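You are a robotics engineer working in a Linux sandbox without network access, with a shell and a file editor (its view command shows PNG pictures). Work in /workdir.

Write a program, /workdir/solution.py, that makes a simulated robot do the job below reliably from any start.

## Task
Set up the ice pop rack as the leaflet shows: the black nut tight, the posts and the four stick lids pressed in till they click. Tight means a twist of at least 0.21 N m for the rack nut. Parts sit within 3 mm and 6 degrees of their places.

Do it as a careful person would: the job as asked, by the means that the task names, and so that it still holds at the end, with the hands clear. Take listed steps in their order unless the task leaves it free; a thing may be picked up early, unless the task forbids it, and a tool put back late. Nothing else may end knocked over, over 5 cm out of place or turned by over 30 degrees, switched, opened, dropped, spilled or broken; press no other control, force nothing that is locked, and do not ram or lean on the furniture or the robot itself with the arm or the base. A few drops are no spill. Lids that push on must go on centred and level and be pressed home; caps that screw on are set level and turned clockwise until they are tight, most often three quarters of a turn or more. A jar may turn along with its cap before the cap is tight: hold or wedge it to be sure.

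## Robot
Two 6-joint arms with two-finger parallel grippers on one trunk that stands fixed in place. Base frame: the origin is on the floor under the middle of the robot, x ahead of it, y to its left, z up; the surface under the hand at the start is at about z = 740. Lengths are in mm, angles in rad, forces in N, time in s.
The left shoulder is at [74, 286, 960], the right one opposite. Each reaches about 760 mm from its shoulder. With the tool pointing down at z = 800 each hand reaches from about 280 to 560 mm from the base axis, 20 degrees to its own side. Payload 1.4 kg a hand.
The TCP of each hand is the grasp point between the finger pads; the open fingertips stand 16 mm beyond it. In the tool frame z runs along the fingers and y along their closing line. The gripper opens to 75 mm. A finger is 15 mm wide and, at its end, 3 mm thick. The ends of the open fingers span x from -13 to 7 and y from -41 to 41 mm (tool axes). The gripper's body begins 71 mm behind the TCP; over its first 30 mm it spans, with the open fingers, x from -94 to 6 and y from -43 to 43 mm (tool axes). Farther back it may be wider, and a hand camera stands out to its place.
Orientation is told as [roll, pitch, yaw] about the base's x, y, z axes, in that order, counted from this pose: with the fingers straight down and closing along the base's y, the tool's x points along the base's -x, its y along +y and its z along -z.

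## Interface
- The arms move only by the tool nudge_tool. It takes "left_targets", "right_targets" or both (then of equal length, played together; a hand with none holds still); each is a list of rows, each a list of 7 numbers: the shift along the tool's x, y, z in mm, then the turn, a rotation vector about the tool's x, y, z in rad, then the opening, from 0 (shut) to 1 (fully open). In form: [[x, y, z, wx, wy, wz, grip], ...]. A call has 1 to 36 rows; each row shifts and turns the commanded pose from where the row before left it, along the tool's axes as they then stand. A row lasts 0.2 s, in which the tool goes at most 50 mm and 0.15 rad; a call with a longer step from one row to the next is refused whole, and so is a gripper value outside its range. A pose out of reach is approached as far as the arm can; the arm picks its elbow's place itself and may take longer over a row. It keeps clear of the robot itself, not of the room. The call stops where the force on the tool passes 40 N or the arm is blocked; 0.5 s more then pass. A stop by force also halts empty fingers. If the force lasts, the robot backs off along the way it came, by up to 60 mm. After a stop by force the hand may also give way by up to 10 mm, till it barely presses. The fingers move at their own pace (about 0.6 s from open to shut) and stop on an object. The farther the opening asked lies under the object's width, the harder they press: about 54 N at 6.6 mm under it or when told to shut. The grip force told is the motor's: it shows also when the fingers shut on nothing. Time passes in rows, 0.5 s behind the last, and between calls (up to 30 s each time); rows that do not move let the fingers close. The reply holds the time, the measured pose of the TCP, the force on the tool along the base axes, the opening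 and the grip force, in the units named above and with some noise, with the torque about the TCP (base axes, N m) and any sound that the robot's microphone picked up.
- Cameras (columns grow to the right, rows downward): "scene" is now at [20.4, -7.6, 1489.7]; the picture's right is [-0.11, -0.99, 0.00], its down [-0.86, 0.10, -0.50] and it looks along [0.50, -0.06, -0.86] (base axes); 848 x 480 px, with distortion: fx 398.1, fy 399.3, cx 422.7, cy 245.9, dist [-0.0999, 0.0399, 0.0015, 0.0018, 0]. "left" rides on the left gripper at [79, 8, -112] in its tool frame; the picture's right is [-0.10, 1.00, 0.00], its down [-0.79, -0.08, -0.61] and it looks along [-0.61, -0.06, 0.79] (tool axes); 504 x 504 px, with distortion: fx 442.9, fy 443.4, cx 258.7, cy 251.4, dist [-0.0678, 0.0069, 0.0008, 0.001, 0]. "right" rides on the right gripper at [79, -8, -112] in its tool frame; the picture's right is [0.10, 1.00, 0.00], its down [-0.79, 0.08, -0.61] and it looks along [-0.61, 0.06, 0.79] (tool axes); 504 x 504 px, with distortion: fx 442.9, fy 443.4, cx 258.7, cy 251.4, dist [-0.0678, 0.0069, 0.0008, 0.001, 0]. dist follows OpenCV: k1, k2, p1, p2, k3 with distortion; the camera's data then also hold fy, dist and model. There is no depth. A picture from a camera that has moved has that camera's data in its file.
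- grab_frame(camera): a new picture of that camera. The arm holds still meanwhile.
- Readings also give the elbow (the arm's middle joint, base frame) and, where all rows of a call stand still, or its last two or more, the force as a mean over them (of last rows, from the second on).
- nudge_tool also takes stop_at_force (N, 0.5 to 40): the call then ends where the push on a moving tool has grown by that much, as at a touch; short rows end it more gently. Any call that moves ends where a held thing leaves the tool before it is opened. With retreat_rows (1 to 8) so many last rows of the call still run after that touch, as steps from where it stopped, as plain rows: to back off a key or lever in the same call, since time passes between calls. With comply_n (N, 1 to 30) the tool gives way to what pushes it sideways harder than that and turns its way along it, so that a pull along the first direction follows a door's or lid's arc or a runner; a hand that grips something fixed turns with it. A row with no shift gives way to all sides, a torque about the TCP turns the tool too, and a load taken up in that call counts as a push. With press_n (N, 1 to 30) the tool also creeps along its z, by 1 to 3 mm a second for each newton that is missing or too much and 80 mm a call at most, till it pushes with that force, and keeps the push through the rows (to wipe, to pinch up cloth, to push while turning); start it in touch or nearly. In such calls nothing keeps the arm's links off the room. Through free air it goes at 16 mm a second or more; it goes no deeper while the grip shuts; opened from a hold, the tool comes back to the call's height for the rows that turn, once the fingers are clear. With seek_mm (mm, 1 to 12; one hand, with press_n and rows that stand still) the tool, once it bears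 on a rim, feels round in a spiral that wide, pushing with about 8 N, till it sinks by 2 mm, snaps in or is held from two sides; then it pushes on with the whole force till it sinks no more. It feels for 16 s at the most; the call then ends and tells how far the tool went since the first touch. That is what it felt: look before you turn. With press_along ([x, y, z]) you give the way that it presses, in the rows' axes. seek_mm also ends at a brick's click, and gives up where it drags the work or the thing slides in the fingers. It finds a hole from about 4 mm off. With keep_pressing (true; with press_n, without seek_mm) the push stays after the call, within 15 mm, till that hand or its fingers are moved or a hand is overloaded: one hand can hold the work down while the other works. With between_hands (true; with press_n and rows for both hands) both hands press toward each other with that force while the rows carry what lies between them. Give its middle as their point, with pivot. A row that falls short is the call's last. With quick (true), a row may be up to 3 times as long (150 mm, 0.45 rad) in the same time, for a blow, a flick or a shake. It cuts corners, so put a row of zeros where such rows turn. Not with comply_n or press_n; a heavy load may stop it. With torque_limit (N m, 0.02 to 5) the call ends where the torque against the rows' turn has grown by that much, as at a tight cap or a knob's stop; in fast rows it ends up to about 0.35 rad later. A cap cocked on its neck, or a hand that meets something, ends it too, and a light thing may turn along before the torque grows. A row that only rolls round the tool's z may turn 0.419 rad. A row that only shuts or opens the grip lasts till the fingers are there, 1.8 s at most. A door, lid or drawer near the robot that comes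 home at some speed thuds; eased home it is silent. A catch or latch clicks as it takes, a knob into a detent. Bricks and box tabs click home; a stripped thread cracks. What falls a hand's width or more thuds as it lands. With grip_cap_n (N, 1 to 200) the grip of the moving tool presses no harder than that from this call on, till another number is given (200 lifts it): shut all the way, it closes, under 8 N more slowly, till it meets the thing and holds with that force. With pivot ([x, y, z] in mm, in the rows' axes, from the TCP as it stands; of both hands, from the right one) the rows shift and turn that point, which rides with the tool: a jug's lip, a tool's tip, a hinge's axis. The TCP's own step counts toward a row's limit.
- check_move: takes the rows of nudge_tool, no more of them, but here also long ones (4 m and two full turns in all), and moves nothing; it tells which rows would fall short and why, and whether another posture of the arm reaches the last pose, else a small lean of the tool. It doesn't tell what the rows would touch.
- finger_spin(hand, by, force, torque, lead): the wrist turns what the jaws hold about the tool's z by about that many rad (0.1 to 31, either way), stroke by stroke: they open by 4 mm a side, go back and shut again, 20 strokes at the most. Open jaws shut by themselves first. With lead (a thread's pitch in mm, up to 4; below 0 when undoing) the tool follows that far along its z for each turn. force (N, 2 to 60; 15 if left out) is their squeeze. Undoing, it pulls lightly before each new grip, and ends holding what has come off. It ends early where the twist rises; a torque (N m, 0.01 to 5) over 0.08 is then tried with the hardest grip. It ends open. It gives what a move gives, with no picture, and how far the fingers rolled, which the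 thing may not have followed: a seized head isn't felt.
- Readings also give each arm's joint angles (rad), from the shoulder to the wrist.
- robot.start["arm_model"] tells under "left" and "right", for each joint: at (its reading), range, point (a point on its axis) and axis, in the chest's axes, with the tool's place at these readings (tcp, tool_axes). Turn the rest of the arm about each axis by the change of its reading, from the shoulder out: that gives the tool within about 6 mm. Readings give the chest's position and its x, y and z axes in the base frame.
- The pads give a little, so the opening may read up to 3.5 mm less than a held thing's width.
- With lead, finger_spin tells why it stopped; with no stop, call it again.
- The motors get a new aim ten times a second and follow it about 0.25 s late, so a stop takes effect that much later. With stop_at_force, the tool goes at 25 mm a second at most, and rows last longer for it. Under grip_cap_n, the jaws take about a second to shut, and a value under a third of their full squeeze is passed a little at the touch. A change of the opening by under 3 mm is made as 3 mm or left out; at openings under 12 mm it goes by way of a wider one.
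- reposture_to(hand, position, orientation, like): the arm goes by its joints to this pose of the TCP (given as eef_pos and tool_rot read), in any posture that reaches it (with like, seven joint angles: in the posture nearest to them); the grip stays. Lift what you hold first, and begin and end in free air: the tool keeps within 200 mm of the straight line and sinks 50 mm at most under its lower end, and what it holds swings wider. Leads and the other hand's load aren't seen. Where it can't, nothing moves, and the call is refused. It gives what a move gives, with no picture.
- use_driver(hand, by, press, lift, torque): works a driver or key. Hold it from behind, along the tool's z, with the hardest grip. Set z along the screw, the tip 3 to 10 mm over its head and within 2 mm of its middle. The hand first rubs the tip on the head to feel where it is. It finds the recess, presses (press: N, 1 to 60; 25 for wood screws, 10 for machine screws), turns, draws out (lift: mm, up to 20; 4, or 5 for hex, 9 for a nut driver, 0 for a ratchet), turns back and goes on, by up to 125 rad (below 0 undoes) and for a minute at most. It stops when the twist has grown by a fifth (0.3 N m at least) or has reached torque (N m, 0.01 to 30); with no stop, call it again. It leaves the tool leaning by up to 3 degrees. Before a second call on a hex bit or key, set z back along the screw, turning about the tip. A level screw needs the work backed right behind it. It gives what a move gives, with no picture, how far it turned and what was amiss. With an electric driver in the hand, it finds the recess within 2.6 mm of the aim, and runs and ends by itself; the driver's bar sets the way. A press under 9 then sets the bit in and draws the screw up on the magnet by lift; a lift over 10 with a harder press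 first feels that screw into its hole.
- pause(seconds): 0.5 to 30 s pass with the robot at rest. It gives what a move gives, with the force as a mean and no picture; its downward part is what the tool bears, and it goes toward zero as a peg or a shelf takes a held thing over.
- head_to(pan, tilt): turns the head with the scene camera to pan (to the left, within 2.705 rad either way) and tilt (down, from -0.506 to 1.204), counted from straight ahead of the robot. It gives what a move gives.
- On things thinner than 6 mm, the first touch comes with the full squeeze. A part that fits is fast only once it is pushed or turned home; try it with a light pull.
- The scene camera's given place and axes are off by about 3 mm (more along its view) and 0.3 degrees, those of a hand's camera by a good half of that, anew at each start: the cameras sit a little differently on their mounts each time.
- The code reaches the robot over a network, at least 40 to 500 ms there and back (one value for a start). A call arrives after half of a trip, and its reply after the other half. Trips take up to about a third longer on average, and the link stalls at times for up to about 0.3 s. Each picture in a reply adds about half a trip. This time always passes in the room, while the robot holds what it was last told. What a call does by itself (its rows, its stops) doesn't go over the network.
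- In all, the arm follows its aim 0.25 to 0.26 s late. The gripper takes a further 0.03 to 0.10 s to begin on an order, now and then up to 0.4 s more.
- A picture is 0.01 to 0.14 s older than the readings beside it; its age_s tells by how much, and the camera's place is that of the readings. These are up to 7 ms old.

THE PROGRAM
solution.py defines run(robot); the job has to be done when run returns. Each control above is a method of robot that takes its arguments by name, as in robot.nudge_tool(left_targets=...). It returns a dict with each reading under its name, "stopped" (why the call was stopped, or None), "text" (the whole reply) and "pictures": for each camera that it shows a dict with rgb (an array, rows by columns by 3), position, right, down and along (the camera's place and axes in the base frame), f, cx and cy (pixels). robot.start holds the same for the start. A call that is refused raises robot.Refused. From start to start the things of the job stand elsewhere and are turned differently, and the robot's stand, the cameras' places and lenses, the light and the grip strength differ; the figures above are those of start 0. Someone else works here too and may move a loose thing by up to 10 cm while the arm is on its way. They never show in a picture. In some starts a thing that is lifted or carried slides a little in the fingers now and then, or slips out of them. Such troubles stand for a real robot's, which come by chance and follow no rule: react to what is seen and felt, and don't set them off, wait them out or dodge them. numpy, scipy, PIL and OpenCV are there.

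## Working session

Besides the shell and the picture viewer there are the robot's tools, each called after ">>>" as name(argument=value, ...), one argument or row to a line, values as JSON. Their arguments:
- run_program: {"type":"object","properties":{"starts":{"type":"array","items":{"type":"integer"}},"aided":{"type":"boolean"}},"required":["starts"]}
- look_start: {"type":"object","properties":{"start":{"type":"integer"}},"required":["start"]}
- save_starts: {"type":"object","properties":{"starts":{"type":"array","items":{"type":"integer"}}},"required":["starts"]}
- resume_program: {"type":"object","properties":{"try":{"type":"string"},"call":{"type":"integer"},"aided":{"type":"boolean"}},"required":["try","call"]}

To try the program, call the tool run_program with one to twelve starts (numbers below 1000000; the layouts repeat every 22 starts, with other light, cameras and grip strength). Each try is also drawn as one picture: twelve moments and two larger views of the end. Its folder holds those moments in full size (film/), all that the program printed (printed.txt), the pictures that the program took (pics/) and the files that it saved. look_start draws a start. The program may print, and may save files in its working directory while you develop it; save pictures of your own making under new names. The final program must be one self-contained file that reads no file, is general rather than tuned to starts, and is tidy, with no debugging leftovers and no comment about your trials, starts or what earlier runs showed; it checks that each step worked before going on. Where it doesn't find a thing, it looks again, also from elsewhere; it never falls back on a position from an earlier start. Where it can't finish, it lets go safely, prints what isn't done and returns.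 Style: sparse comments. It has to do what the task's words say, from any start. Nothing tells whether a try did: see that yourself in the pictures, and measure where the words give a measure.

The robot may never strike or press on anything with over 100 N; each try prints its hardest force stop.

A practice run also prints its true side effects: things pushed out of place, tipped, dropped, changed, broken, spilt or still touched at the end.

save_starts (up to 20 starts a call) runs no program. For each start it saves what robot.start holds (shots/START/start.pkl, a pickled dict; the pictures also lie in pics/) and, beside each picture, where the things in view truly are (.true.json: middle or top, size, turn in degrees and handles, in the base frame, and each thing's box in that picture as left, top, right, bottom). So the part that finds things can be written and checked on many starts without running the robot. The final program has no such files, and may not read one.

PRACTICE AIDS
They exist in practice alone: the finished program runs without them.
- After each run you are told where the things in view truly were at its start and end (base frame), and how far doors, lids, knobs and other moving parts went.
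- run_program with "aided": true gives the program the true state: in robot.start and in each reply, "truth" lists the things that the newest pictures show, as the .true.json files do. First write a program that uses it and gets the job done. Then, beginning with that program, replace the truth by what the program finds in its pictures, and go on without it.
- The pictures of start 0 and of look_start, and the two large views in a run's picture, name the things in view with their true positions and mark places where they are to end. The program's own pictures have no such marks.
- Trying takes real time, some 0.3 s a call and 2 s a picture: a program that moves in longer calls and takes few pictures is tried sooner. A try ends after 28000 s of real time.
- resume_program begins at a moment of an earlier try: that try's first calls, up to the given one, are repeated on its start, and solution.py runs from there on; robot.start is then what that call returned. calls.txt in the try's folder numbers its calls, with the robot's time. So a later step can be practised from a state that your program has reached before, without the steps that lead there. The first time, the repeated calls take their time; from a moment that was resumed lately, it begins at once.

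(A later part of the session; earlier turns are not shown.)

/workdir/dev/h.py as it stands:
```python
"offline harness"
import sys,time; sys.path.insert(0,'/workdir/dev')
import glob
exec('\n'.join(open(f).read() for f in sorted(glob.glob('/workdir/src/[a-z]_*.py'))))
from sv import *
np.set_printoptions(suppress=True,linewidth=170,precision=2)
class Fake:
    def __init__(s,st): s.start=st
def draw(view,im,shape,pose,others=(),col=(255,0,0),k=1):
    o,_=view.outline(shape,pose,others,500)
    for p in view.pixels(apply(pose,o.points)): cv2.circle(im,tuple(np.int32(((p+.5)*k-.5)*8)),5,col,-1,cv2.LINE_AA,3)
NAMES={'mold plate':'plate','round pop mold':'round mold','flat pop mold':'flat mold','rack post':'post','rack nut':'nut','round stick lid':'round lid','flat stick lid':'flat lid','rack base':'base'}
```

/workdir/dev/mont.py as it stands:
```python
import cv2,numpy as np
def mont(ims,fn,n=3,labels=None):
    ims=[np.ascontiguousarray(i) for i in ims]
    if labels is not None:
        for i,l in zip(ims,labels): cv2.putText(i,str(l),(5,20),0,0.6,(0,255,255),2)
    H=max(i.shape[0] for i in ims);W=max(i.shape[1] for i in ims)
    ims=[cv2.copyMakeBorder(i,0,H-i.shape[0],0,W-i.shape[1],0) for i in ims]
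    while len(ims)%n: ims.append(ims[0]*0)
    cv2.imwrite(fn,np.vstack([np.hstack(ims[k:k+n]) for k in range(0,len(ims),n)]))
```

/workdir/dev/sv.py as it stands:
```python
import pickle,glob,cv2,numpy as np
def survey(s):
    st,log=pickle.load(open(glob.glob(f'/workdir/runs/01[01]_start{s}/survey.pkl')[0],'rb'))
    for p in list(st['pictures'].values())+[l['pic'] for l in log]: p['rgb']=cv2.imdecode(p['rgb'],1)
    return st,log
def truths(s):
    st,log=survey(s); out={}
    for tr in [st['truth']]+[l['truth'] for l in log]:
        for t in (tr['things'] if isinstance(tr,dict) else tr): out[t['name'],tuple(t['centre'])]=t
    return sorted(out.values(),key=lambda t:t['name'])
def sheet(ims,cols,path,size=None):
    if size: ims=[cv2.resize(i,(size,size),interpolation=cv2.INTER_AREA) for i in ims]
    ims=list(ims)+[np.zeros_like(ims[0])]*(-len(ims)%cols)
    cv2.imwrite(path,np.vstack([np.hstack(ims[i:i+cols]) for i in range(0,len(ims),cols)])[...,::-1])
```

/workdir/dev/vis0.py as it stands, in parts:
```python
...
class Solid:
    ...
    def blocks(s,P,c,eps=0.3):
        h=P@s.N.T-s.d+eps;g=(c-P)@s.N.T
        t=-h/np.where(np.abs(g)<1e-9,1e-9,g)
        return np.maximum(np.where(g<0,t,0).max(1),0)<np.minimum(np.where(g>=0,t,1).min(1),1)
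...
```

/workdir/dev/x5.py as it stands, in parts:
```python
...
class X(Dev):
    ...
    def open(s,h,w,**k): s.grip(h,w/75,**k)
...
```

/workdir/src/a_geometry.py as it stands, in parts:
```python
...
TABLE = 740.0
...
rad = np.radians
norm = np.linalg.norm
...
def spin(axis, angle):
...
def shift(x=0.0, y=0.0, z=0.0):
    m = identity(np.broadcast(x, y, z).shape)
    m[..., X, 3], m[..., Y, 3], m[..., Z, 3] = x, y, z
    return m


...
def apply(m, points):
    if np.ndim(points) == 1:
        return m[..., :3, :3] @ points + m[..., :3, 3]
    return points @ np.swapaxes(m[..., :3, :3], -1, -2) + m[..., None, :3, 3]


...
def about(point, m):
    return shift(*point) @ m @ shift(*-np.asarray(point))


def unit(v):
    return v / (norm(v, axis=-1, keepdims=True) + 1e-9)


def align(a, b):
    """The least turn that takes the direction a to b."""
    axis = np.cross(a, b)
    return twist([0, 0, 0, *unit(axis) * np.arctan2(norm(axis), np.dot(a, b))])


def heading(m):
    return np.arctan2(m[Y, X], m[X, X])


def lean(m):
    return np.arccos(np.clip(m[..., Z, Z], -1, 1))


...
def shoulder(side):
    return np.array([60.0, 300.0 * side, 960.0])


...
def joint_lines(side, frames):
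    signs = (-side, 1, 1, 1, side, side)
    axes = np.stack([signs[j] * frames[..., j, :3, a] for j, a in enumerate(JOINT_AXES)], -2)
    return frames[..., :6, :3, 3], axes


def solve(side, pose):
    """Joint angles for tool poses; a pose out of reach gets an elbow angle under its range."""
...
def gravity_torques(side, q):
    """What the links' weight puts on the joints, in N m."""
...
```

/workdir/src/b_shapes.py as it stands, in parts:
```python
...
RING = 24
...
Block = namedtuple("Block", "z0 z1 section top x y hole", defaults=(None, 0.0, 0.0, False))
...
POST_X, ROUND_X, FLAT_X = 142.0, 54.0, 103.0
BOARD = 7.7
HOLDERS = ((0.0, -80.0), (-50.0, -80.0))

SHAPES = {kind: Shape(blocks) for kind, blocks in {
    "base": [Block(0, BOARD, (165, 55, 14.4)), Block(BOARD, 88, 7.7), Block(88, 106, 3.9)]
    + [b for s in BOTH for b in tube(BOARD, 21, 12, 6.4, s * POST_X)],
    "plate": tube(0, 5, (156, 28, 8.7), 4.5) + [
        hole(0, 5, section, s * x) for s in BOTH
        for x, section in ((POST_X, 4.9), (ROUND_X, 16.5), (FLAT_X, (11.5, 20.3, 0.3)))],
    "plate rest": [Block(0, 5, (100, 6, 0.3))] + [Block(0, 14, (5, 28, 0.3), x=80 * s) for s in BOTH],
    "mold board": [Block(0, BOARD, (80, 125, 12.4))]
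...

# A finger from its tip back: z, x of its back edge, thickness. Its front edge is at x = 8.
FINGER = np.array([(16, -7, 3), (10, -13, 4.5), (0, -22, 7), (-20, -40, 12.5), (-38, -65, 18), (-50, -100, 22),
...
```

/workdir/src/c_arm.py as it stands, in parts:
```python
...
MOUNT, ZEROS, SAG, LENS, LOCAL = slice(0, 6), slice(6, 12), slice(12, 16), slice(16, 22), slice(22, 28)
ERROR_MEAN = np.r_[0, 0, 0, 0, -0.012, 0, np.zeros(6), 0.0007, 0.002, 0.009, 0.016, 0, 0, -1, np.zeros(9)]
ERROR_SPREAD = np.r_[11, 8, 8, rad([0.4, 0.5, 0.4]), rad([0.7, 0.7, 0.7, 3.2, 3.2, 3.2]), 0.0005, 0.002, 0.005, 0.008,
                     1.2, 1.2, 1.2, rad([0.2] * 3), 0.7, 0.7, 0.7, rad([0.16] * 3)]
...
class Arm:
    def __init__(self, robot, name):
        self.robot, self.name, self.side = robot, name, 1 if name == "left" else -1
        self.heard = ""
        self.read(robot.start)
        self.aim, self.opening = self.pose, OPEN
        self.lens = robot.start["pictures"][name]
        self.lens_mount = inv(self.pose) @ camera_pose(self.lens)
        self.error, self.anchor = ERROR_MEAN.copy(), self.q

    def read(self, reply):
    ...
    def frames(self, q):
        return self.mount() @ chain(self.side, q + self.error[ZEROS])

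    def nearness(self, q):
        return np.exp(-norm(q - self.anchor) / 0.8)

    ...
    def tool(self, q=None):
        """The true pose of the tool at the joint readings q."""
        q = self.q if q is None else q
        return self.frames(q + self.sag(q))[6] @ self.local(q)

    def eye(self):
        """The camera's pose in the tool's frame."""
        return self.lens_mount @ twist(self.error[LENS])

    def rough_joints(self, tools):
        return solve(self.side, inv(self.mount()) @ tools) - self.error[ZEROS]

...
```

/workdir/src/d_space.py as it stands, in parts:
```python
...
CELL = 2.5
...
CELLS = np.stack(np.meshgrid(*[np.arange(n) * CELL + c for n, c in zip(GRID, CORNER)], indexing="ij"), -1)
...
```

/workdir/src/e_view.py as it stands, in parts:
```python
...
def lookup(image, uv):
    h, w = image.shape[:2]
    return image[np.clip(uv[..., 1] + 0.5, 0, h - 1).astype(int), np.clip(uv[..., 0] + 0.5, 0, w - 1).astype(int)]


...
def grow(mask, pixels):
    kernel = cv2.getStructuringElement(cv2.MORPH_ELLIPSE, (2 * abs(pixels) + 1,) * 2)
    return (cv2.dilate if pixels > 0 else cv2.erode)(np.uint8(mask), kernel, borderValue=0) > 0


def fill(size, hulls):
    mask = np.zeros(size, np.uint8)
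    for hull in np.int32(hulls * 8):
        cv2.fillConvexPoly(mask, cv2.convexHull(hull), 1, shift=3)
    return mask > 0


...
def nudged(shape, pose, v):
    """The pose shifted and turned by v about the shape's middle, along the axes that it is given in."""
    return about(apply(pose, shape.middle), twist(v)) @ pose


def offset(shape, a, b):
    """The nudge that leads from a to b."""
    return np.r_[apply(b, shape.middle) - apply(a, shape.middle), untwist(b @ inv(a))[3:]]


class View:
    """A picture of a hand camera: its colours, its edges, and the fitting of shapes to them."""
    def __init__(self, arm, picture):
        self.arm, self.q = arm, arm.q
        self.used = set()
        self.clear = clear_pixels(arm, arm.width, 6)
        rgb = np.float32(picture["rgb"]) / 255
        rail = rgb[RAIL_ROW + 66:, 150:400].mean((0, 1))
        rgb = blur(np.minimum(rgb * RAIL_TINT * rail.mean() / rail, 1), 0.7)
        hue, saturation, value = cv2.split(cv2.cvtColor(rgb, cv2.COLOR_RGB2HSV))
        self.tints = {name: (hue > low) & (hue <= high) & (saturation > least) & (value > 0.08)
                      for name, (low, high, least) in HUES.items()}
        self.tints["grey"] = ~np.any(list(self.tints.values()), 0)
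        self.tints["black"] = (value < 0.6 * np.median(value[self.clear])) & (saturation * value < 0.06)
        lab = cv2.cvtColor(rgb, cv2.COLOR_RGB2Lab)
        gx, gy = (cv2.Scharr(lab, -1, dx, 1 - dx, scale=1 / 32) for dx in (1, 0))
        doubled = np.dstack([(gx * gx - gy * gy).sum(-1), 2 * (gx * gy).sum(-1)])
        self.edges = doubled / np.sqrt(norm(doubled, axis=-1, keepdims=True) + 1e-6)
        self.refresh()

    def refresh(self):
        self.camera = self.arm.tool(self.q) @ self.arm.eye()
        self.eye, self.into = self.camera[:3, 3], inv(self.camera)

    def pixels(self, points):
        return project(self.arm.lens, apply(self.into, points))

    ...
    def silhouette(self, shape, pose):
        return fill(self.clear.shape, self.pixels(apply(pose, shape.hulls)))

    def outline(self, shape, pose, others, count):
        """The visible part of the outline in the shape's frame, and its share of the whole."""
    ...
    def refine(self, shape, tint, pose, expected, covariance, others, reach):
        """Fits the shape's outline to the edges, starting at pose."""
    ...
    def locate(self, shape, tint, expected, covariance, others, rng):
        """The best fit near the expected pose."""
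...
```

View /workdir/dev/a.png

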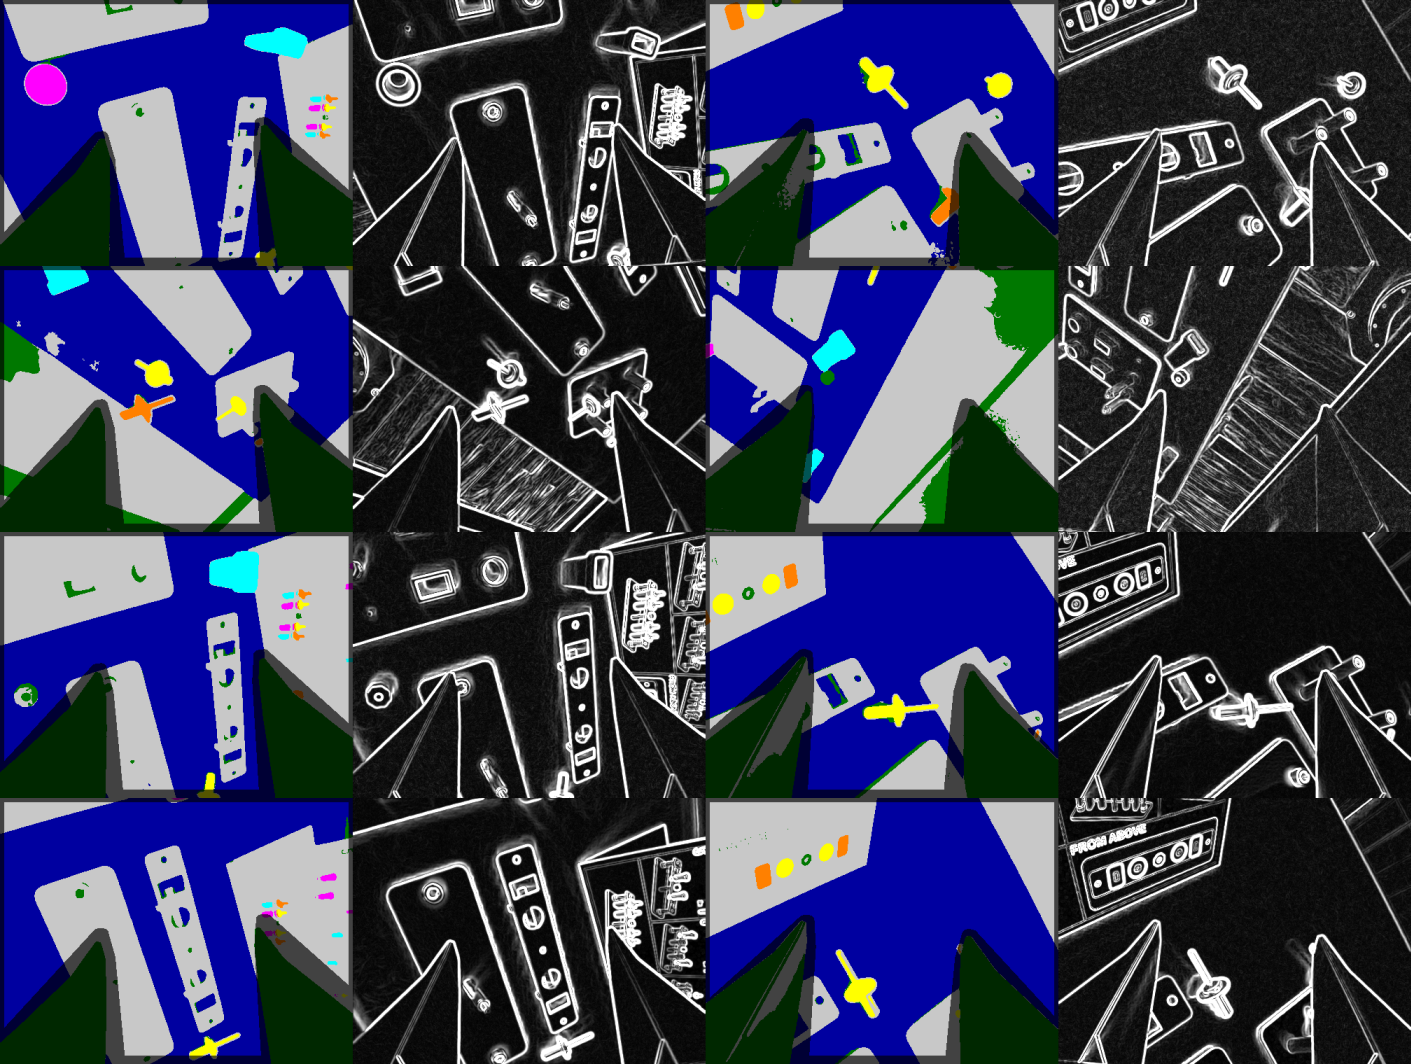

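```bash
cd /workdir && python - <<'E'
import re
p='src/e_view.py'; s=open(p).read()
s=s.replace('''        self.tints["black"] = (value < 0.6 * np.median(value[self.clear])) & (saturation * value < 0.06)
''','''        self.tints["solid"] = ~self.tints["table"]
        self.tints["black"] = (value < 0.72 * np.median(value[self.clear])) & (saturation < 0.24)
''')
s+='''
    def ground(self):
        """The table seen from above: 1 where something covers it, -1 where it is bare, else 0."""
        cells = CELLS[::2, ::2]
        points = np.dstack([cells, np.full(cells.shape[:2], TABLE + BOARD)])
        uv, rays = self.pixels(points), points - self.eye
        cover = 1.0 * lookup(self.tints["grey"], uv) - lookup(self.tints["table"], uv)
        return np.float32(cover * lookup(self.clear, uv) * (rays[..., Z] < -0.45 * norm(rays, axis=-1)))

    def blobs(self, kind, mask):
        """Patches of mask of about the size of a part, each with how much of its rim is cut off."""
        count, labels, stats, centres = cv2.connectedComponentsWithStats(np.uint8(grow(grow(mask & self.clear, -1), 1)))
        shape, blocked = SHAPES[kind], ~grow(self.clear, -3)
        girth = np.ptp(shape.corners, axis=0)
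        for k in np.nonzero(stats[1:, cv2.CC_STAT_AREA] > 70)[0] + 1:
            ray = self.ray(centres[k])
            depth = (TABLE + 25 - self.eye[Z]) / min(ray[Z], -1e-3)
            area = stats[k, cv2.CC_STAT_AREA] * (depth / self.arm.lens["f"]) ** 2
            if ray[Z] < -0.5 * norm(ray) and 0.35 * girth[X] * girth[Y] < area < 1.8 * girth[Y] * girth[Z] + 400:
                blob = labels == k
                yield blob, (blob & blocked).sum() / np.sqrt(blob.sum()), self.eye + ray * depth

    def guesses(self, kind, blob, seen):
        """The resting poses of a part whose silhouettes cover the blob best, with their overlaps."""
        shape, (rows, columns) = SHAPES[kind], np.nonzero(blob)
        centre = np.array([columns.mean(), rows.mean()])
        ray = self.ray(centre)
        poses = np.array([spin(Z, turn) @ rest for rest in rests(kind) for turn in headings(kind, rest, 24)])
        middles = apply(poses, shape.middle)
        reach = (TABLE + 3 + middles[:, Z:] - self.eye[Z]) / ray[Z]
        poses[:, :3, 3] += self.eye + reach * ray - middles
        hulls = self.pixels(apply(poses, shape.corners)).reshape(len(poses), -1, 2 * RING, 2)
        half = 1.4 * np.abs(hulls - centre).max()
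        (x0, y0), (x1, y1) = np.maximum(centre - half, 0).astype(int), (centre + half).astype(int)
        blob, seen = blob[y0:y1, x0:x1], (seen | blob)[y0:y1, x0:x1]
        overlaps = []
        for pose, hull, distance in zip(poses, hulls, reach):
            slip = np.zeros(2)
            for _ in range(3):
                mask = fill(blob.shape, hull + slip - (x0, y0)) & seen
                m = cv2.moments(np.uint8(mask), True)
                slip += centre - (x0, y0) - np.array([m["m10"], m["m01"]]) / m["m00"] if m["m00"] else 0
            overlaps.append((mask & blob).sum() / (mask | blob).sum())
            pose[:3, 3] += distance * (self.ray(centre + slip) - ray)
        order = np.argsort(overlaps)[::-1][:5]
        return poses[order], np.array(overlaps)[order]


def footprints(kind, ground):
    """Where the outline of a flat thing matches the ground map best: (match, pose), best first."""
    a, b = SHAPES[kind].blocks[0].section[:2]
    cells = np.mgrid[-44:45, -44:45].transpose(1, 2, 0) * 2 * CELL
    turns = np.arange(0, np.pi, rad(4)) - np.pi
    matches = []
    for turn in turns:
        beyond = (np.abs(cells @ spin(Z, turn)[:2, :2]) - (a, b)).max(-1)
        inside, around = beyond < 0, (beyond > 0) & (beyond < 22)
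        matches.append(cv2.filter2D(ground, -1, np.float32(inside / inside.sum() - around / around.sum()) / 2,
                                    borderType=cv2.BORDER_CONSTANT))
    best, angle = np.max(matches, 0), np.argmax(matches, 0)
    peaks = np.argwhere((best == cv2.dilate(best, np.ones((15, 15)))) & (best > 0.3))
    height = TABLE + (REST if kind == "plate" else 0)
    found = [(best[i, j], shift(*CELLS[2 * i, 2 * j], height) @ spin(Z, turns[angle[i, j]])) for i, j in peaks]
    return sorted(found, key=lambda item: -item[0])[:3]
'''
open(p,'w').write(s)
p='src/b_shapes.py'; s=open(p).read()
s=s.replace("BOARD = 7.7\n","BOARD, REST = 7.7, 14.0\n").replace("Block(0, 14, (5, 28","Block(0, REST, (5, 28")
s=s.replace('''# A finger from its tip''','''COUNTS = {"post": 2, "plate": 1, "nut": 1, "round mold": 2, "flat mold": 2, "round lid": 2, "flat lid": 2}
TINTS = {"post": "grey", "nut": "black", "round mold": "pink", "flat mold": "teal", "round lid": "yellow",
         "flat lid": "orange"}


def is_round(kind):
    return np.isscalar(SHAPES[kind].blocks[0].section)


def rests(kind):
    """The poses in which a part can rest on the plane z = 0."""
    poses = []
    for face in spin(Z, np.array([0.0] if is_round(kind) else [0, np.pi / 2])):
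        corners = apply(face, SHAPES[kind].corners)
        profile = cv2.convexHull(np.float32(corners[:, [X, Z]]))[:, 0]
        for a, b in zip(profile, np.roll(profile, -1, 0)):
            if norm(b - a) > 15 and a[0] + b[0] > -0.1:
                pose = spin(Y, np.arctan2(*(b - a)[::-1])) @ face
                poses.append(shift(z=-apply(pose, SHAPES[kind].corners)[:, Z].min()) @ pose)
    return poses


def headings(kind, rest, count):
    """The turns about the vertical that make a resting part look different."""
    turns = np.arange(count) * 2 * np.pi / count
    return turns if abs(rest[Z, Z]) < 0.99 else turns[:1 if is_round(kind) else count // 2]


# A finger from its tip''')
open(p,'w').write(s)
p='src/c_arm.py'; s=open(p).read()
s=s.replace('''    def rough_joints(''','''    def sensitivity(self, q, point):
        """How each of the errors shifts and turns a point that rides with the camera."""
        def turning(centres, axes):
            return np.c_[np.cross(axes, point - centres), axes].T

        def floating(pose):
            return np.c_[np.r_[pose[:3, :3], np.zeros((3, 3))], turning(pose[:3, 3], pose[:3, :3].T)]

        joints, camera = turning(*joint_lines(self.side, self.frames(q))), floating(self.tool(q) @ self.eye())
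        sagging = (joints * gravity_torques(self.side, q))[:, 1:5]
        return np.c_[floating(shift(*shoulder(self.side))), joints, sagging, camera, camera]

    def rough_joints(''')
s=s.replace('''        self.heard = ""
''','''        self.slot = np.arange(len(ERROR_MEAN)) + (name == "right") * len(ERROR_MEAN)
        self.heard = ""
''',1)
open(p,'w').write(s)
E
cat > src/f_world.py <<'E'
# ---------------------------------------------------------------- the world

FIT_FLOOR = np.r_[0.3, 0.3, 0.3, rad([0.25, 0.25, 0.15])]
ON_TABLE = np.r_[60, 60, 0.3, rad([0.1, 0.1, 15])]
STANDING = np.r_[12, 12, 6, rad([0.3, 0.3, 15])]
LYING = np.r_[12, 12, 8, rad([10, 10, 12])]
GOOD, FAIR = 0.62, 0.5


class Thing:
    """A thing with its pose: in the base frame, or in the tool's frame while an arm holds it."""

    def __init__(self, kind, pose, slot):
        self.kind, self.shape, self.tint = kind, SHAPES[kind], TINTS.get(kind, "solid")
        self.pose, self.slot, self.holder = pose, slot, None

    def place(self):
        return self.holder.tool() @ self.pose if self.holder else self.pose

    def middle(self):
        return apply(self.place(), self.shape.middle)


class World:
    """The arms' errors and the things' poses, estimated together by one Kalman filter."""

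    def __init__(self, robot):
        self.robot, self.rng = robot, np.random.default_rng(0)
        self.arms = [Arm(robot, name) for name in ("left", "right")]
        self.covariance = np.diag(np.tile(ERROR_SPREAD, 2) ** 2)
        self.things = []

    def all(self, kind):
        return [thing for thing in self.things if thing.kind == kind]

    def add(self, kind, pose, spread, parent=None):
        thing = Thing(kind, pose, len(self.covariance) + np.arange(6))
        self.covariance = np.pad(self.covariance, (0, 6))
        self.things.append(thing)
        self.reset(thing, pose, spread, parent)
        return thing

    def reset(self, thing, pose, spread, parent=None):
        """Starts the estimate of a thing afresh, tied to a parent if it has one."""
        thing.pose = pose
        link = np.eye(len(self.covariance))
        link[thing.slot] = 0
        if parent:
            link[thing.slot, parent.slot] = 1
            link[np.ix_(thing.slot[:3], parent.slot[3:])] = np.cross(np.eye(3), thing.middle() - parent.middle()).T
        self.covariance = link @ self.covariance @ link.T
        self.loosen(thing, spread)

    def loosen(self, thing, spread):
        self.covariance[thing.slot, thing.slot] += np.square(spread)

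    def attend(self, view):
        """Moves the local part of the arm's error to the posture of a view."""
        arm = view.arm
        kept, slot = arm.nearness(view.q), arm.slot[LOCAL]
        arm.error[LOCAL] *= kept
        arm.anchor = view.q
        self.covariance[slot] *= kept
        self.covariance[:, slot] *= kept
        self.covariance[slot, slot] += (1 - kept**2) * ERROR_SPREAD[LOCAL] ** 2
        view.refresh()

    def link(self, view, thing):
        """How the filter's state nudges a thing against the camera."""
        rows, arm = np.zeros((6, len(self.covariance))), view.arm
        camera = arm.sensitivity(view.q, thing.middle())
        if thing.holder:
            rows[:, arm.slot[LENS]] = -camera[:, LENS]
            rows[:, thing.slot] = np.kron(np.eye(2), arm.tool()[:3, :3])
        else:
            rows[:, arm.slot], rows[:, thing.slot] = -camera, np.eye(6)
        return rows

    def doubt(self, view, thing):
        rows = self.link(view, thing)
        return rows @ self.covariance @ rows.T + np.diag(FIT_FLOOR**2)

    def in_front(self, view, shape, pose, but=None):
        """The things that may hide some of a shape from the camera."""
        sight = apply(pose, shape.middle) - view.eye
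        near = []
        for other in self.things:
            to_other = other.middle() - view.eye
            apart_by = np.arccos(np.clip(unit(sight) @ unit(to_other), -1, 1))
            if other is not but and apart_by < 1.1 * (shape.radius / norm(sight) + other.shape.radius / norm(to_other)):
                near.append((other.shape, other.place()))
        return near

    def fit(self, view, thing, spread=0.0):
        others = self.in_front(view, thing.shape, thing.place(), thing)
        covariance = self.doubt(view, thing) + np.eye(6) * np.square(spread)
        return view.locate(thing.shape, thing.tint, thing.place(), covariance, others, self.rng)

    def update(self, view, thing, fit):
        """Takes a fit into the filter; False if it is too far from what was expected."""
        seen = view.into @ fit.pose
        information = np.linalg.solve(np.eye(6) + fit.information * FIT_FLOOR**2, fit.information)
        total = np.zeros(len(self.covariance))
        for attempt in range(4):
            rows, miss = self.link(view, thing), offset(thing.shape, thing.place(), view.camera @ seen)
            weight = np.linalg.solve(np.eye(6) + information @ rows @ self.covariance @ rows.T, information)
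            if attempt == 0 and miss @ weight @ miss > 40:
                return False
            gain = self.covariance @ rows.T @ weight
            step = gain @ (miss + rows @ total) - total
            total += step
            for arm in self.arms:
                arm.error += step[arm.slot]
            for other in self.things:
                other.pose = nudged(other.shape, other.pose, step[other.slot])
            view.refresh()
            if norm((rows @ step) / FIT_FLOOR) < 8:
                break
        self.covariance -= gain @ rows @ self.covariance
        self.covariance = (self.covariance + self.covariance.T) / 2
        view.used.add(thing)
        return True

    def digest(self, views, things):
        """Uses every clear sighting of the things in the views."""
        for view in views:
            self.attend(view)
            for thing in things:
                if thing not in view.used:
                    fit = self.fit(view, thing)
                    if fit.score > GOOD and fit.share > 0.3:
                        self.update(view, thing, fit)

    def find_flat(self, kind, views):
        """Finds the base, the plate or a board by its footprint."""
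        maps = []
        for view in views:
            self.attend(view)
            maps.append(view.ground())
        if kind == "base":
            leads = [(match, pose, view) for view, ground in zip(views, maps) for match, pose in footprints(kind, ground)]
        else:
            ground = np.sum(maps, 0) / (np.abs(maps).sum(0) + np.float32(0.1))
            leads = [(match, pose, view) for match, pose in footprints(kind, ground) for view in self.facing(views, kind, pose)]
        best = (0.0, None, None, None)
        for _, pose, view in sorted(leads, key=lambda lead: -lead[0])[:5]:
            for turn in (0, np.pi)[:1 + (kind == "mold board")]:
                thing = self.add(kind, pose @ spin(Z, turn), ON_TABLE * [0.15, 0.15, 1, 1, 1, 0.2])
                self.attend(view)
                fit = self.fit(view, thing)
                self.things.remove(thing)
                if fit.score > GOOD and fit.share > 0.45 and fit.score + 0.3 * fit.share > best[0]:
                    best = (fit.score + 0.3 * fit.share, thing.pose, view, view.into @ fit.pose, fit)
        if not best[0]:
            return None
        _, pose, view, seen, fit = best
        thing = self.add(kind, pose, ON_TABLE)
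        self.attend(view)
        self.update(view, thing, fit._replace(pose=view.camera @ seen))
        self.digest(views, [thing])
        return thing

    def facing(self, views, kind, pose):
        shares = [view.outline(SHAPES[kind], pose, [], 80)[1] for view in views]
        return [views[k] for k in np.argsort(shares)[::-1][:2]]

    def covered(self, view, things):
        mask = np.zeros_like(view.clear)
        for thing in things:
            mask |= view.silhouette(thing.shape, thing.place())
        return mask

    def find_parts(self, kind, views):
        """Finds parts of a kind as patches of their colour that nothing known accounts for."""
        shape, tint, leads = SHAPES[kind], TINTS[kind], []
        for view in views:
            self.attend(view)
            leads += [(cut, blob, view) for blob, cut, at in view.blobs(kind, view.tints[tint]) if self.on_table(at)]
        for _, blob, view in sorted(leads, key=lambda lead: lead[0] - 0.02 * np.sqrt(lead[1].sum())):
            self.attend(view)
            if self.covered(view, self.all(kind))[blob].mean() > 0.3:
                continue
            fits = []
            for pose, overlap in zip(*view.guesses(kind, blob, view.clear)):
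                if overlap > 0.5:
                    others = self.in_front(view, shape, pose)
                    fits.append(view.refine(shape, tint, pose, pose, np.diag(LYING**2), others, 7))
            fit = max(fits, key=lambda fit: fit.score, default=None)
            if fit and DEBUG: DEBUG(kind, view, fit, blob)
            if fit and fit.score > GOOD and fit.share > 0.5:
                thing = self.add(kind, *settled(kind, fit.pose))
                self.update(view, thing, self.fit(view, thing))
                self.digest(views, [thing])

    def on_table(self, point):
        rack = self.all("base")[0].middle()
        return -230 < point[X] - rack[X] < 330 and abs(point[Y] - rack[Y]) < 700


def settled(kind, pose):
    """A pose and its spread; what nearly stands on end does so exactly."""
    if abs(pose[Z, Z]) < np.cos(rad(14)):
        return pose, LYING
    upright = align(pose[:3, Z], [0, 0, np.sign(pose[Z, Z])])
    return about(apply(pose, SHAPES[kind].middle), upright) @ pose, STANDING
DEBUG = None
E
cat > dev/v2.py <<'E'
from h import *
def load(s):
    st,log=survey(s); w=World(Fake(st)); views=[]
    for l in log:
        a=w.arms[l['hand']=='right']; a.q=l['q']; a.width=l['width']; views.append(View(a,l['pic'])); views[-1].rgb=l['pic']['rgb']
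    return w,views
def show(w,views,path='a.png',size=420):
    ims=[]
    for v in views:
        w.attend(v); im=v.rgb.copy()
        for t in w.things: draw(v,im,t.shape,t.pose,w.in_front(v,t.shape,t.pose,t),(255,0,0) if t in v.used else (0,0,0))
        ims.append(im[:380])
    sheet(ims,4,path); cv2.imwrite(path,cv2.resize(cv2.imread(path),None,fx=size/504,fy=size/504,interpolation=cv2.INTER_AREA))
if __name__=='__main__':
    for k in TINTS: print(k,[round(np.degrees(lean(r))) for r in rests(k)])
    s=int(sys.argv[1]); w,views=load(s)
    for kind in ('base','mold board','lid board','plate'):
        t=time.time(); th=w.find_flat(kind,views); print(kind,th and (th.middle(),np.degrees(heading(th.pose)).round(1),sum(th in v.used for v in views)),round(time.time()-t,1))
    w.digest(views,w.things)
    for kind in list(TINTS)[1:]:
        t=time.time(); w.find_parts(kind,views); print(kind,[(th.middle(),np.degrees(lean(th.pose)).round(1),sum(th in v.used for v in views)) for th in w.all(kind)],round(time.time()-t,1))
    for t in truths(s): print(t['name'],t['centre'],t['yaw'],t['tilt'])
    show(w,views)
E
cd dev && python v2.py 11
```

```text
post [90]
nut [180, 0, 90]
round mold [180, 0, 84]
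flat mold [180, 0, 85, 180, 0, 85]
round lid [110, 73]
flat lid [108, 76, 112, 180, 71]
base (array([361.06, -51.13, 793.  ]), np.float64(-89.3), 4) 5.1
mold board (array([365.9 , 266.01, 754.8 ]), np.float64(-89.7), 3) 2.7
lid board (array([ 301.5 , -347.2 ,  772.99]), np.float64(-90.0), 3) 1.6
plate (array([489.15, -42.81, 756.46]), np.float64(-88.4), 4) 1.1
nut [(array([273.79, 419.99, 756.99]), np.float64(81.2), 1)] 0.7
round mold [(array([201.65, 308.48, 784.2 ]), np.float64(0.1), 2), (array([530.3 , 181.5 , 783.58]), np.float64(0.1), 3)] 0.9
flat mold [(array([341.52, 417.22, 782.87]), np.float64(0.1), 2), (array([562.79, 281.38, 782.42]), np.float64(0.0), 1)] 1.5
round lid [(array([ 485.35, -236.06,  759.88]), np.float64(110.1), 5), (array([ 326.03, -363.98,  764.28]), np.float64(106.6), 3)] 1.0
flat lid [(array([ 274.12, -464.36,  752.74]), np.float64(105.4), 3), (array([ 410.19, -433.35,  756.65]), np.float64(106.6), 2)] 0.9
flat pop mold [572.0, 278.0, 784.0] 8.0 0
flat pop mold [352.0, 415.0, 784.0] 159.0 0
flat stick lid [283.0, -463.0, 758.0] -79.0 107
flat stick lid [419.0, -432.0, 758.0] -162.0 107
ice pop rack leaflet [713.0, -139.0, 873.0] -85.0 0
lid board [308.0, -347.0, 773.0] -90.0 0
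mold board [375.0, 265.0, 755.0] -90.0 0
mold plate [497.0, -43.0, 756.0] -89.0 0
plate rest [497.0, -43.0, 747.0] -89.0 0
rack base [370.0, -50.0, 793.0] -90.0 0
rack nut [290.0, 425.0, 751.0] 109.0 0
rack post [295.0, 315.0, 793.0] -90.0 0
rack post [295.0, 265.0, 793.0] -90.0 0
round pop mold [540.0, 179.0, 784.0] 159.0 0
round pop mold [213.0, 309.0, 784.0] 86.0 0
round stick lid [334.0, -363.0, 771.0] 16.0 106
round stick lid [493.0, -236.0, 763.0] -116.0 110
```

View /workdir/dev/a.png

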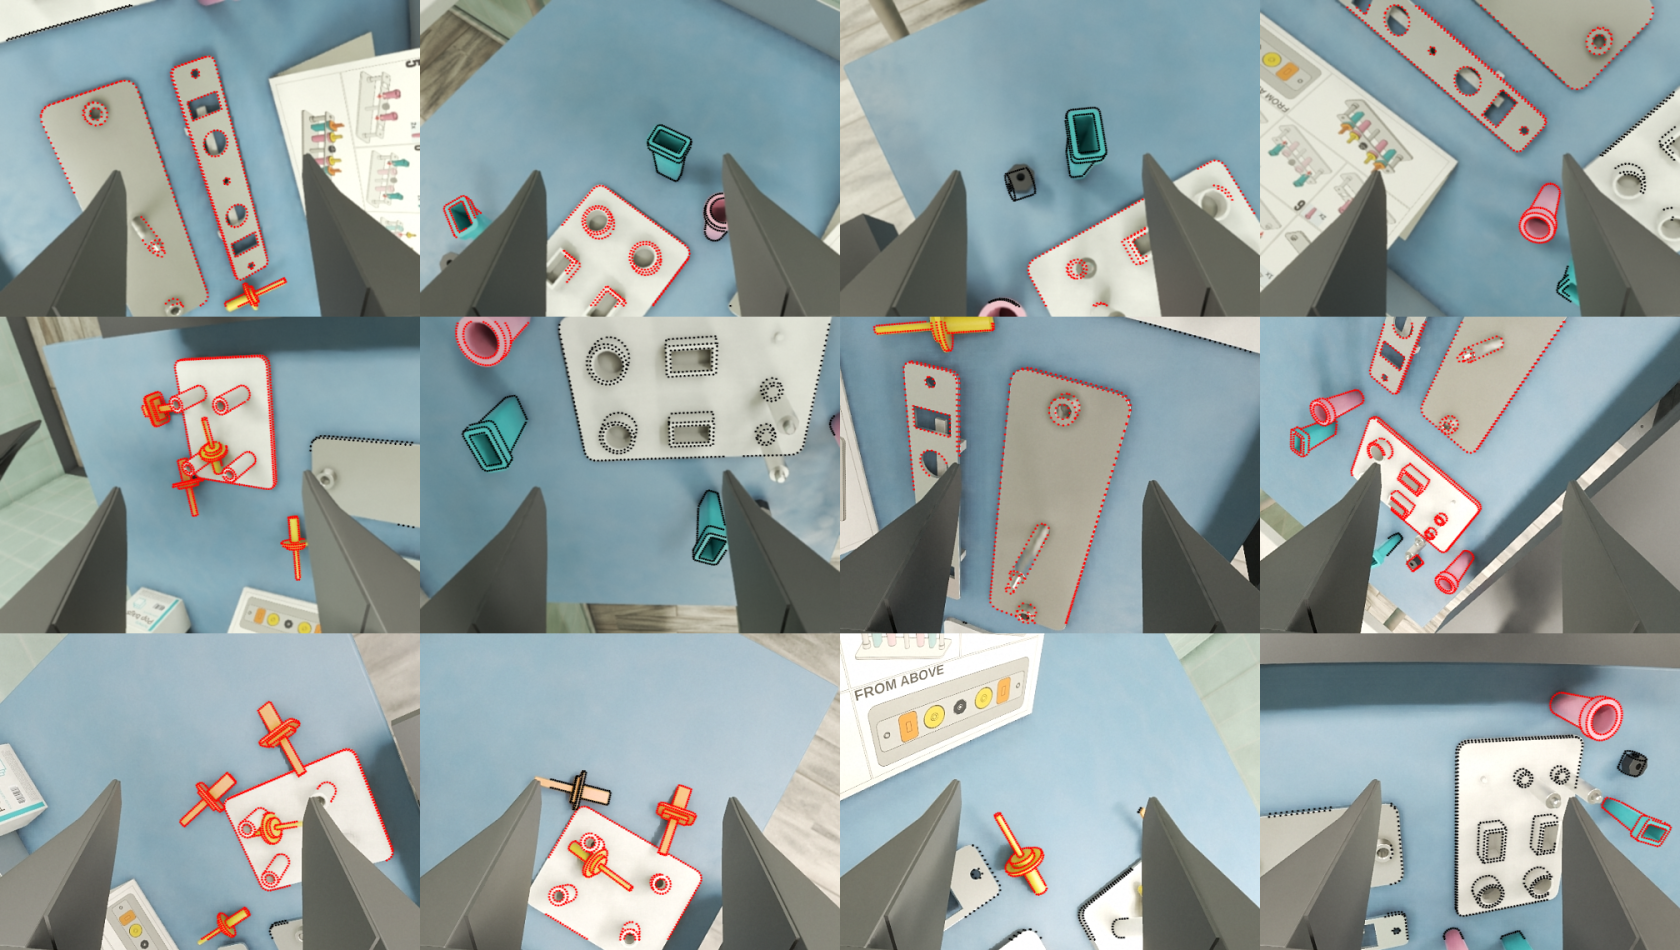

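```bash
cd /workdir/dev && cat g1.py | head -12; python - <<'E'
import pickle
for r in ('007_start0','009_start0','009_start1','006_start0'):
    L=pickle.load(open(f'/workdir/runs/{r}/log.pkl','rb'))
    print(r,type(L),len(L),[ (k,type(v).__name__) for k,v in L[1].items()] if isinstance(L[1],dict) else type(L[1]))
    print([l.get('tag') for l in L] if isinstance(L[1],dict) else '')
E
```

```text
from t import *
from vis0 import proj,campose
from mont import *
L=pickle.load(open('../runs/007_start0/log.pkl','rb'))
def cam(l,s=0):
    h=l['hand'];q=np.delete(l['q'],2);p=CAL[s,h]
    return true_tool(p,h,q)@inv(FK(h,q))@campose(l['pic'])@delta(p['cam'])
def rect(l,axis,val,s=2.2):
    M=inv(cam(l))@true_tool(CAL[0,'right'],'right',l['qr'])
    u,z=np.meshgrid(np.arange(-130,130,1/s),np.arange(-290,30,1/s))
    P=np.stack([u,u*0+val,z] if axis=='y' else [u*0+val,u,z],-1)
    uv=proj(l['pic'],ap(M,P)).astype(np.float32)
007_start0 <class 'list'> 11 [('tag', 'str'), ('hand', 'str'), ('r', 'dict'), ('q', 'list'), ('pic', 'dict'), ('truth', 'NoneType'), ('qr', 'ndarray')]
['gripper', 'gripper', 'gripper', 'gripper', 'gripper', 'gripper', 'lid', 'lid', 'lid', 'lid', 'lid']
009_start0 <class 'list'> 20 [('tag', 'str'), ('hand', 'str'), ('r', 'dict'), ('q', 'list'), ('pic', 'dict'), ('truth', 'list')]
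['post hover', 'post done', 'post hover', 'post done', 'plate hover', 'plate mid', 'plate low', 'plate done', 'nut pre', 'nut hover', 'nut on', 'nut spun', 'nut spun', 'nut spun', 'nut spun', 'nut spun', 'mold pre', 'mold hover', 'mold low', 'mold done']
009_start1 <class 'list'> 8 [('tag', 'str'), ('hand', 'str'), ('r', 'dict'), ('q', 'list'), ('pic', 'dict'), ('truth', 'list')]
['post hover', 'post done', 'post hover', 'post done', 'plate hover', 'plate mid', 'plate low', 'plate done']
006_start0 <class 'list'> 44 [('tag', 'str'), ('hand', 'str'), ('r', 'dict'), ('q', 'list'), ('pic', 'dict'), ('truth', 'list'), ('qa', 'ndarray')]
['cal', 'cal', 'cal', 'cal', 'cal', 'cal', 'cal', 'cal', 'cal', 'cal', 'cal', 'cal', 'cal', 'cal', 'cal', 'cal', 'cal', 'cal', 'cal', 'cal', 'cal', 'cal', 'cal', 'cal', 'cal', 'cal', 'cal', 'cal', 'cal', 'cal', 'cal', 'cal', 'cal', 'cal', 'cal', 'cal', 'cal', 'cal', 'cal', 'cal', 'cal', 'cal', 'cal', 'cal']
```

```bash
cd /workdir/dev && cat > v3.py <<'E'
from h import *
L7=pickle.load(open('../runs/007_start0/log.pkl','rb')); L9=pickle.load(open('../runs/009_start0/log.pkl','rb'))
st,_=survey(0); ims=[]
def crop(view,rgb,shape,pose,n=330,over=True):
    uv=view.pixels(apply(pose,shape.corners)); c=(uv.min(0)+uv.max(0))/2; half=np.ptp(uv,axis=0).max()/2+8; k=n/2/half
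    im=cv2.warpAffine(rgb,np.array([[k,0,n/2-k*c[0]],[0,k,n/2-k*c[1]]]),(n,n),flags=cv2.INTER_CUBIC)
    if over:
        o,_=view.outline(shape,pose,[],260)
        for p in view.pixels(apply(pose,o.points)): cv2.circle(im,tuple(np.int32(((p-c)*k+n/2)*8)),7,(255,0,0),-1,cv2.LINE_AA,3)
    return im
if __name__=='__main__':
  for l,kinds in [(l,('round lid','flat lid')) for l in L7[6:]]+[(L9[8],('nut',))]:
    a=Arm(Fake(st),l['hand']); a.q=np.delete(l['q'],2); v=View(a,l['pic'])
    for kind in kinds:
        for blob,cut,at in v.blobs(kind,v.tints[TINTS[kind]]):
            if cut>1 or blob.sum()<1200: continue
            f=max([v.refine(SHAPES[kind],TINTS[kind],p,p,np.diag((LYING*2)**2),[],7) for p in v.guesses(kind,blob,v.clear)[0]],key=lambda f:f.score)
            print(kind,round(f.score,2),round(f.share,2),blob.sum())
            im=l['pic']['rgb'] if kind!='nut' else np.clip(l['pic']['rgb']*2.,0,255).astype(np.uint8)
            ims+=[crop(v,im,SHAPES[kind],f.pose,400,False),crop(v,im,SHAPES[kind],f.pose,400)]
  sheet(ims[:12],4,'a.png')
E
python v3.py
```

```text
round lid 0.81 1.0 5368
round lid 0.87 1.0 4833
round lid 0.72 1.0 5201
round lid 0.7 1.0 5208
flat lid 0.73 1.0 6943
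flat lid 0.56 0.99 2467
nut 0.39 1.0 3924
```

View /workdir/dev/a.png

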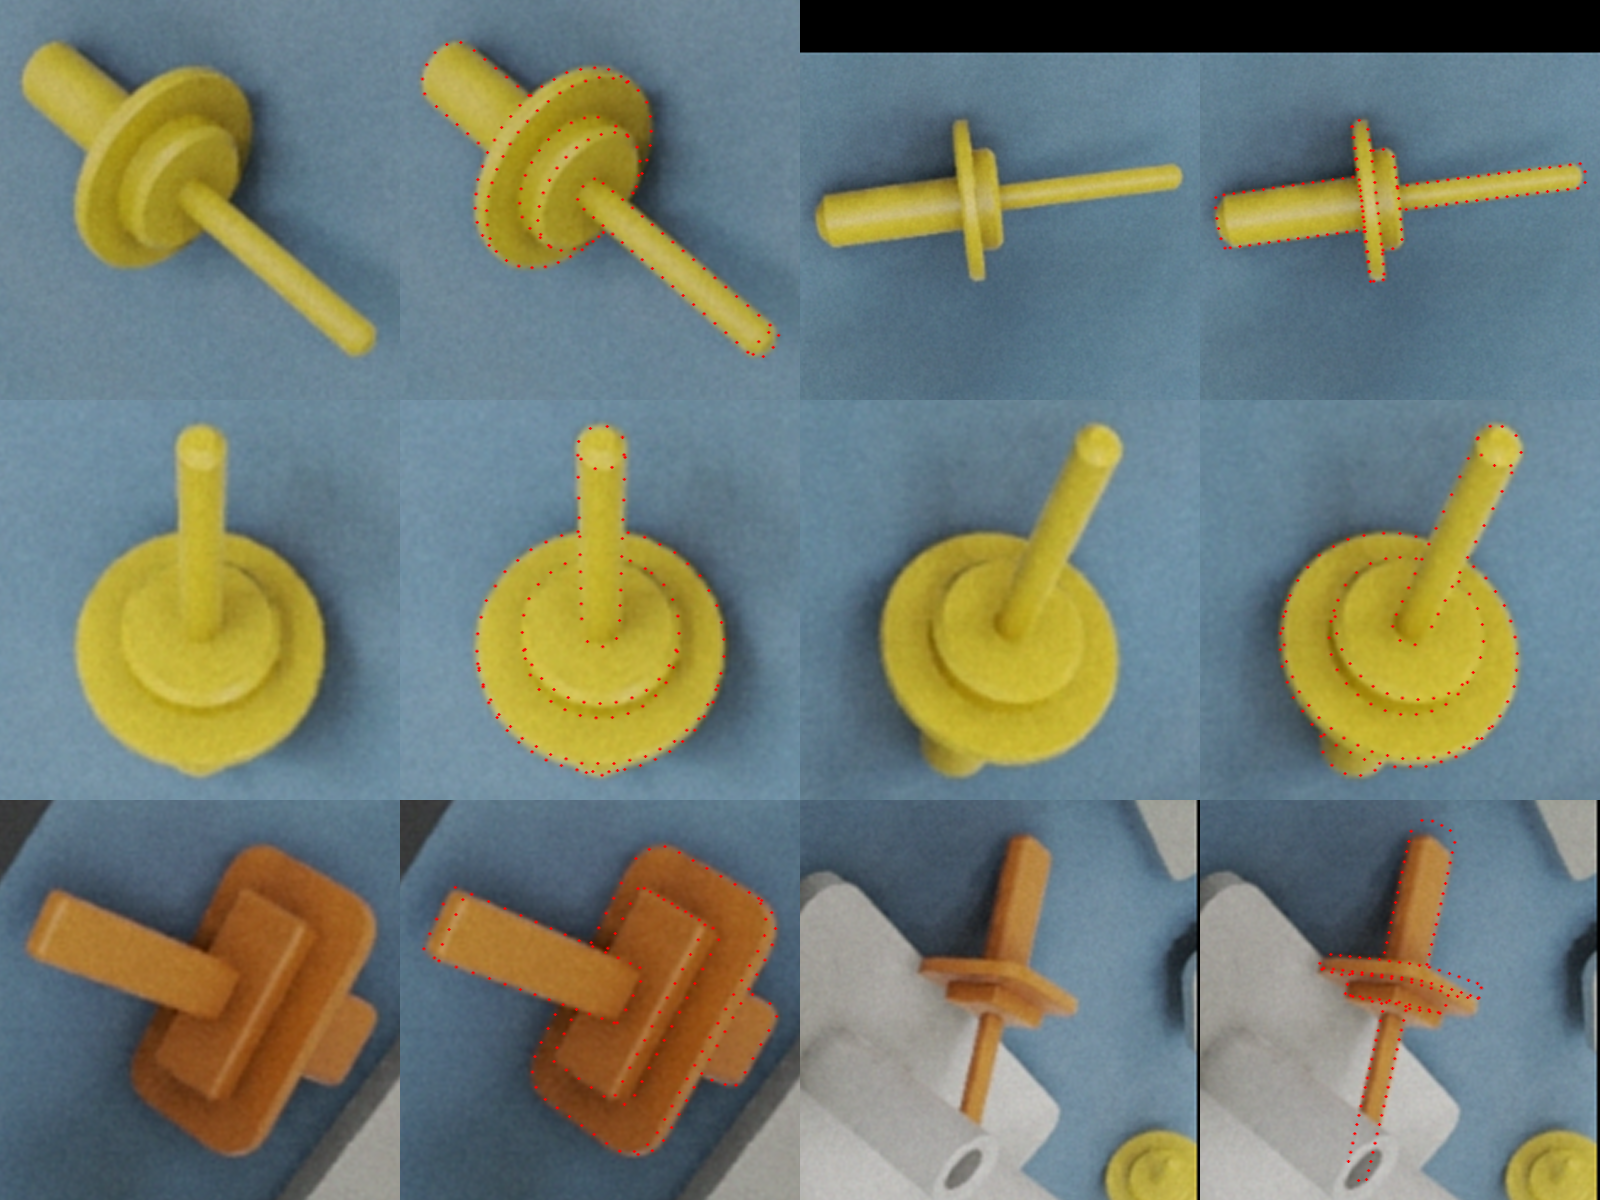

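```bash
cd /workdir/dev && cat > v4.py <<'E'
from v3 import *
ims=[]
def zoom(rgb,c,half,g=2.2,n=330):
    k=n/2/half; return np.clip(cv2.warpAffine(rgb,np.array([[k,0,n/2-k*c[0]],[0,k,n/2-k*c[1]]]),(n,n),flags=cv2.INTER_CUBIC)*g,0,255).astype(np.uint8)
ims+=[zoom(L9[8]['pic']['rgb'],(250,180),130,1.7),zoom(L9[9]['pic']['rgb'],(250,220),150,1.7),zoom(L9[10]['pic']['rgb'],(250,220),150,1.7),zoom(L9[16]['pic']['rgb'],(250,200),200,1)]
st,log=survey(14); n=0
for l in log:
    a=Arm(Fake(st),l['hand']); a.q=l['q']; v=View(a,l['pic'])
    for blob,cut,at in v.blobs('nut',v.tints['black']):
        if norm(at[:2]-(470,91))<60 and n<4: ims.append(zoom(l['pic']['rgb'],np.argwhere(blob).mean(0)[::-1],40)); n+=1
sheet(ims,4,'a.png')
E
python v4.py
```

```text
(no output)
```

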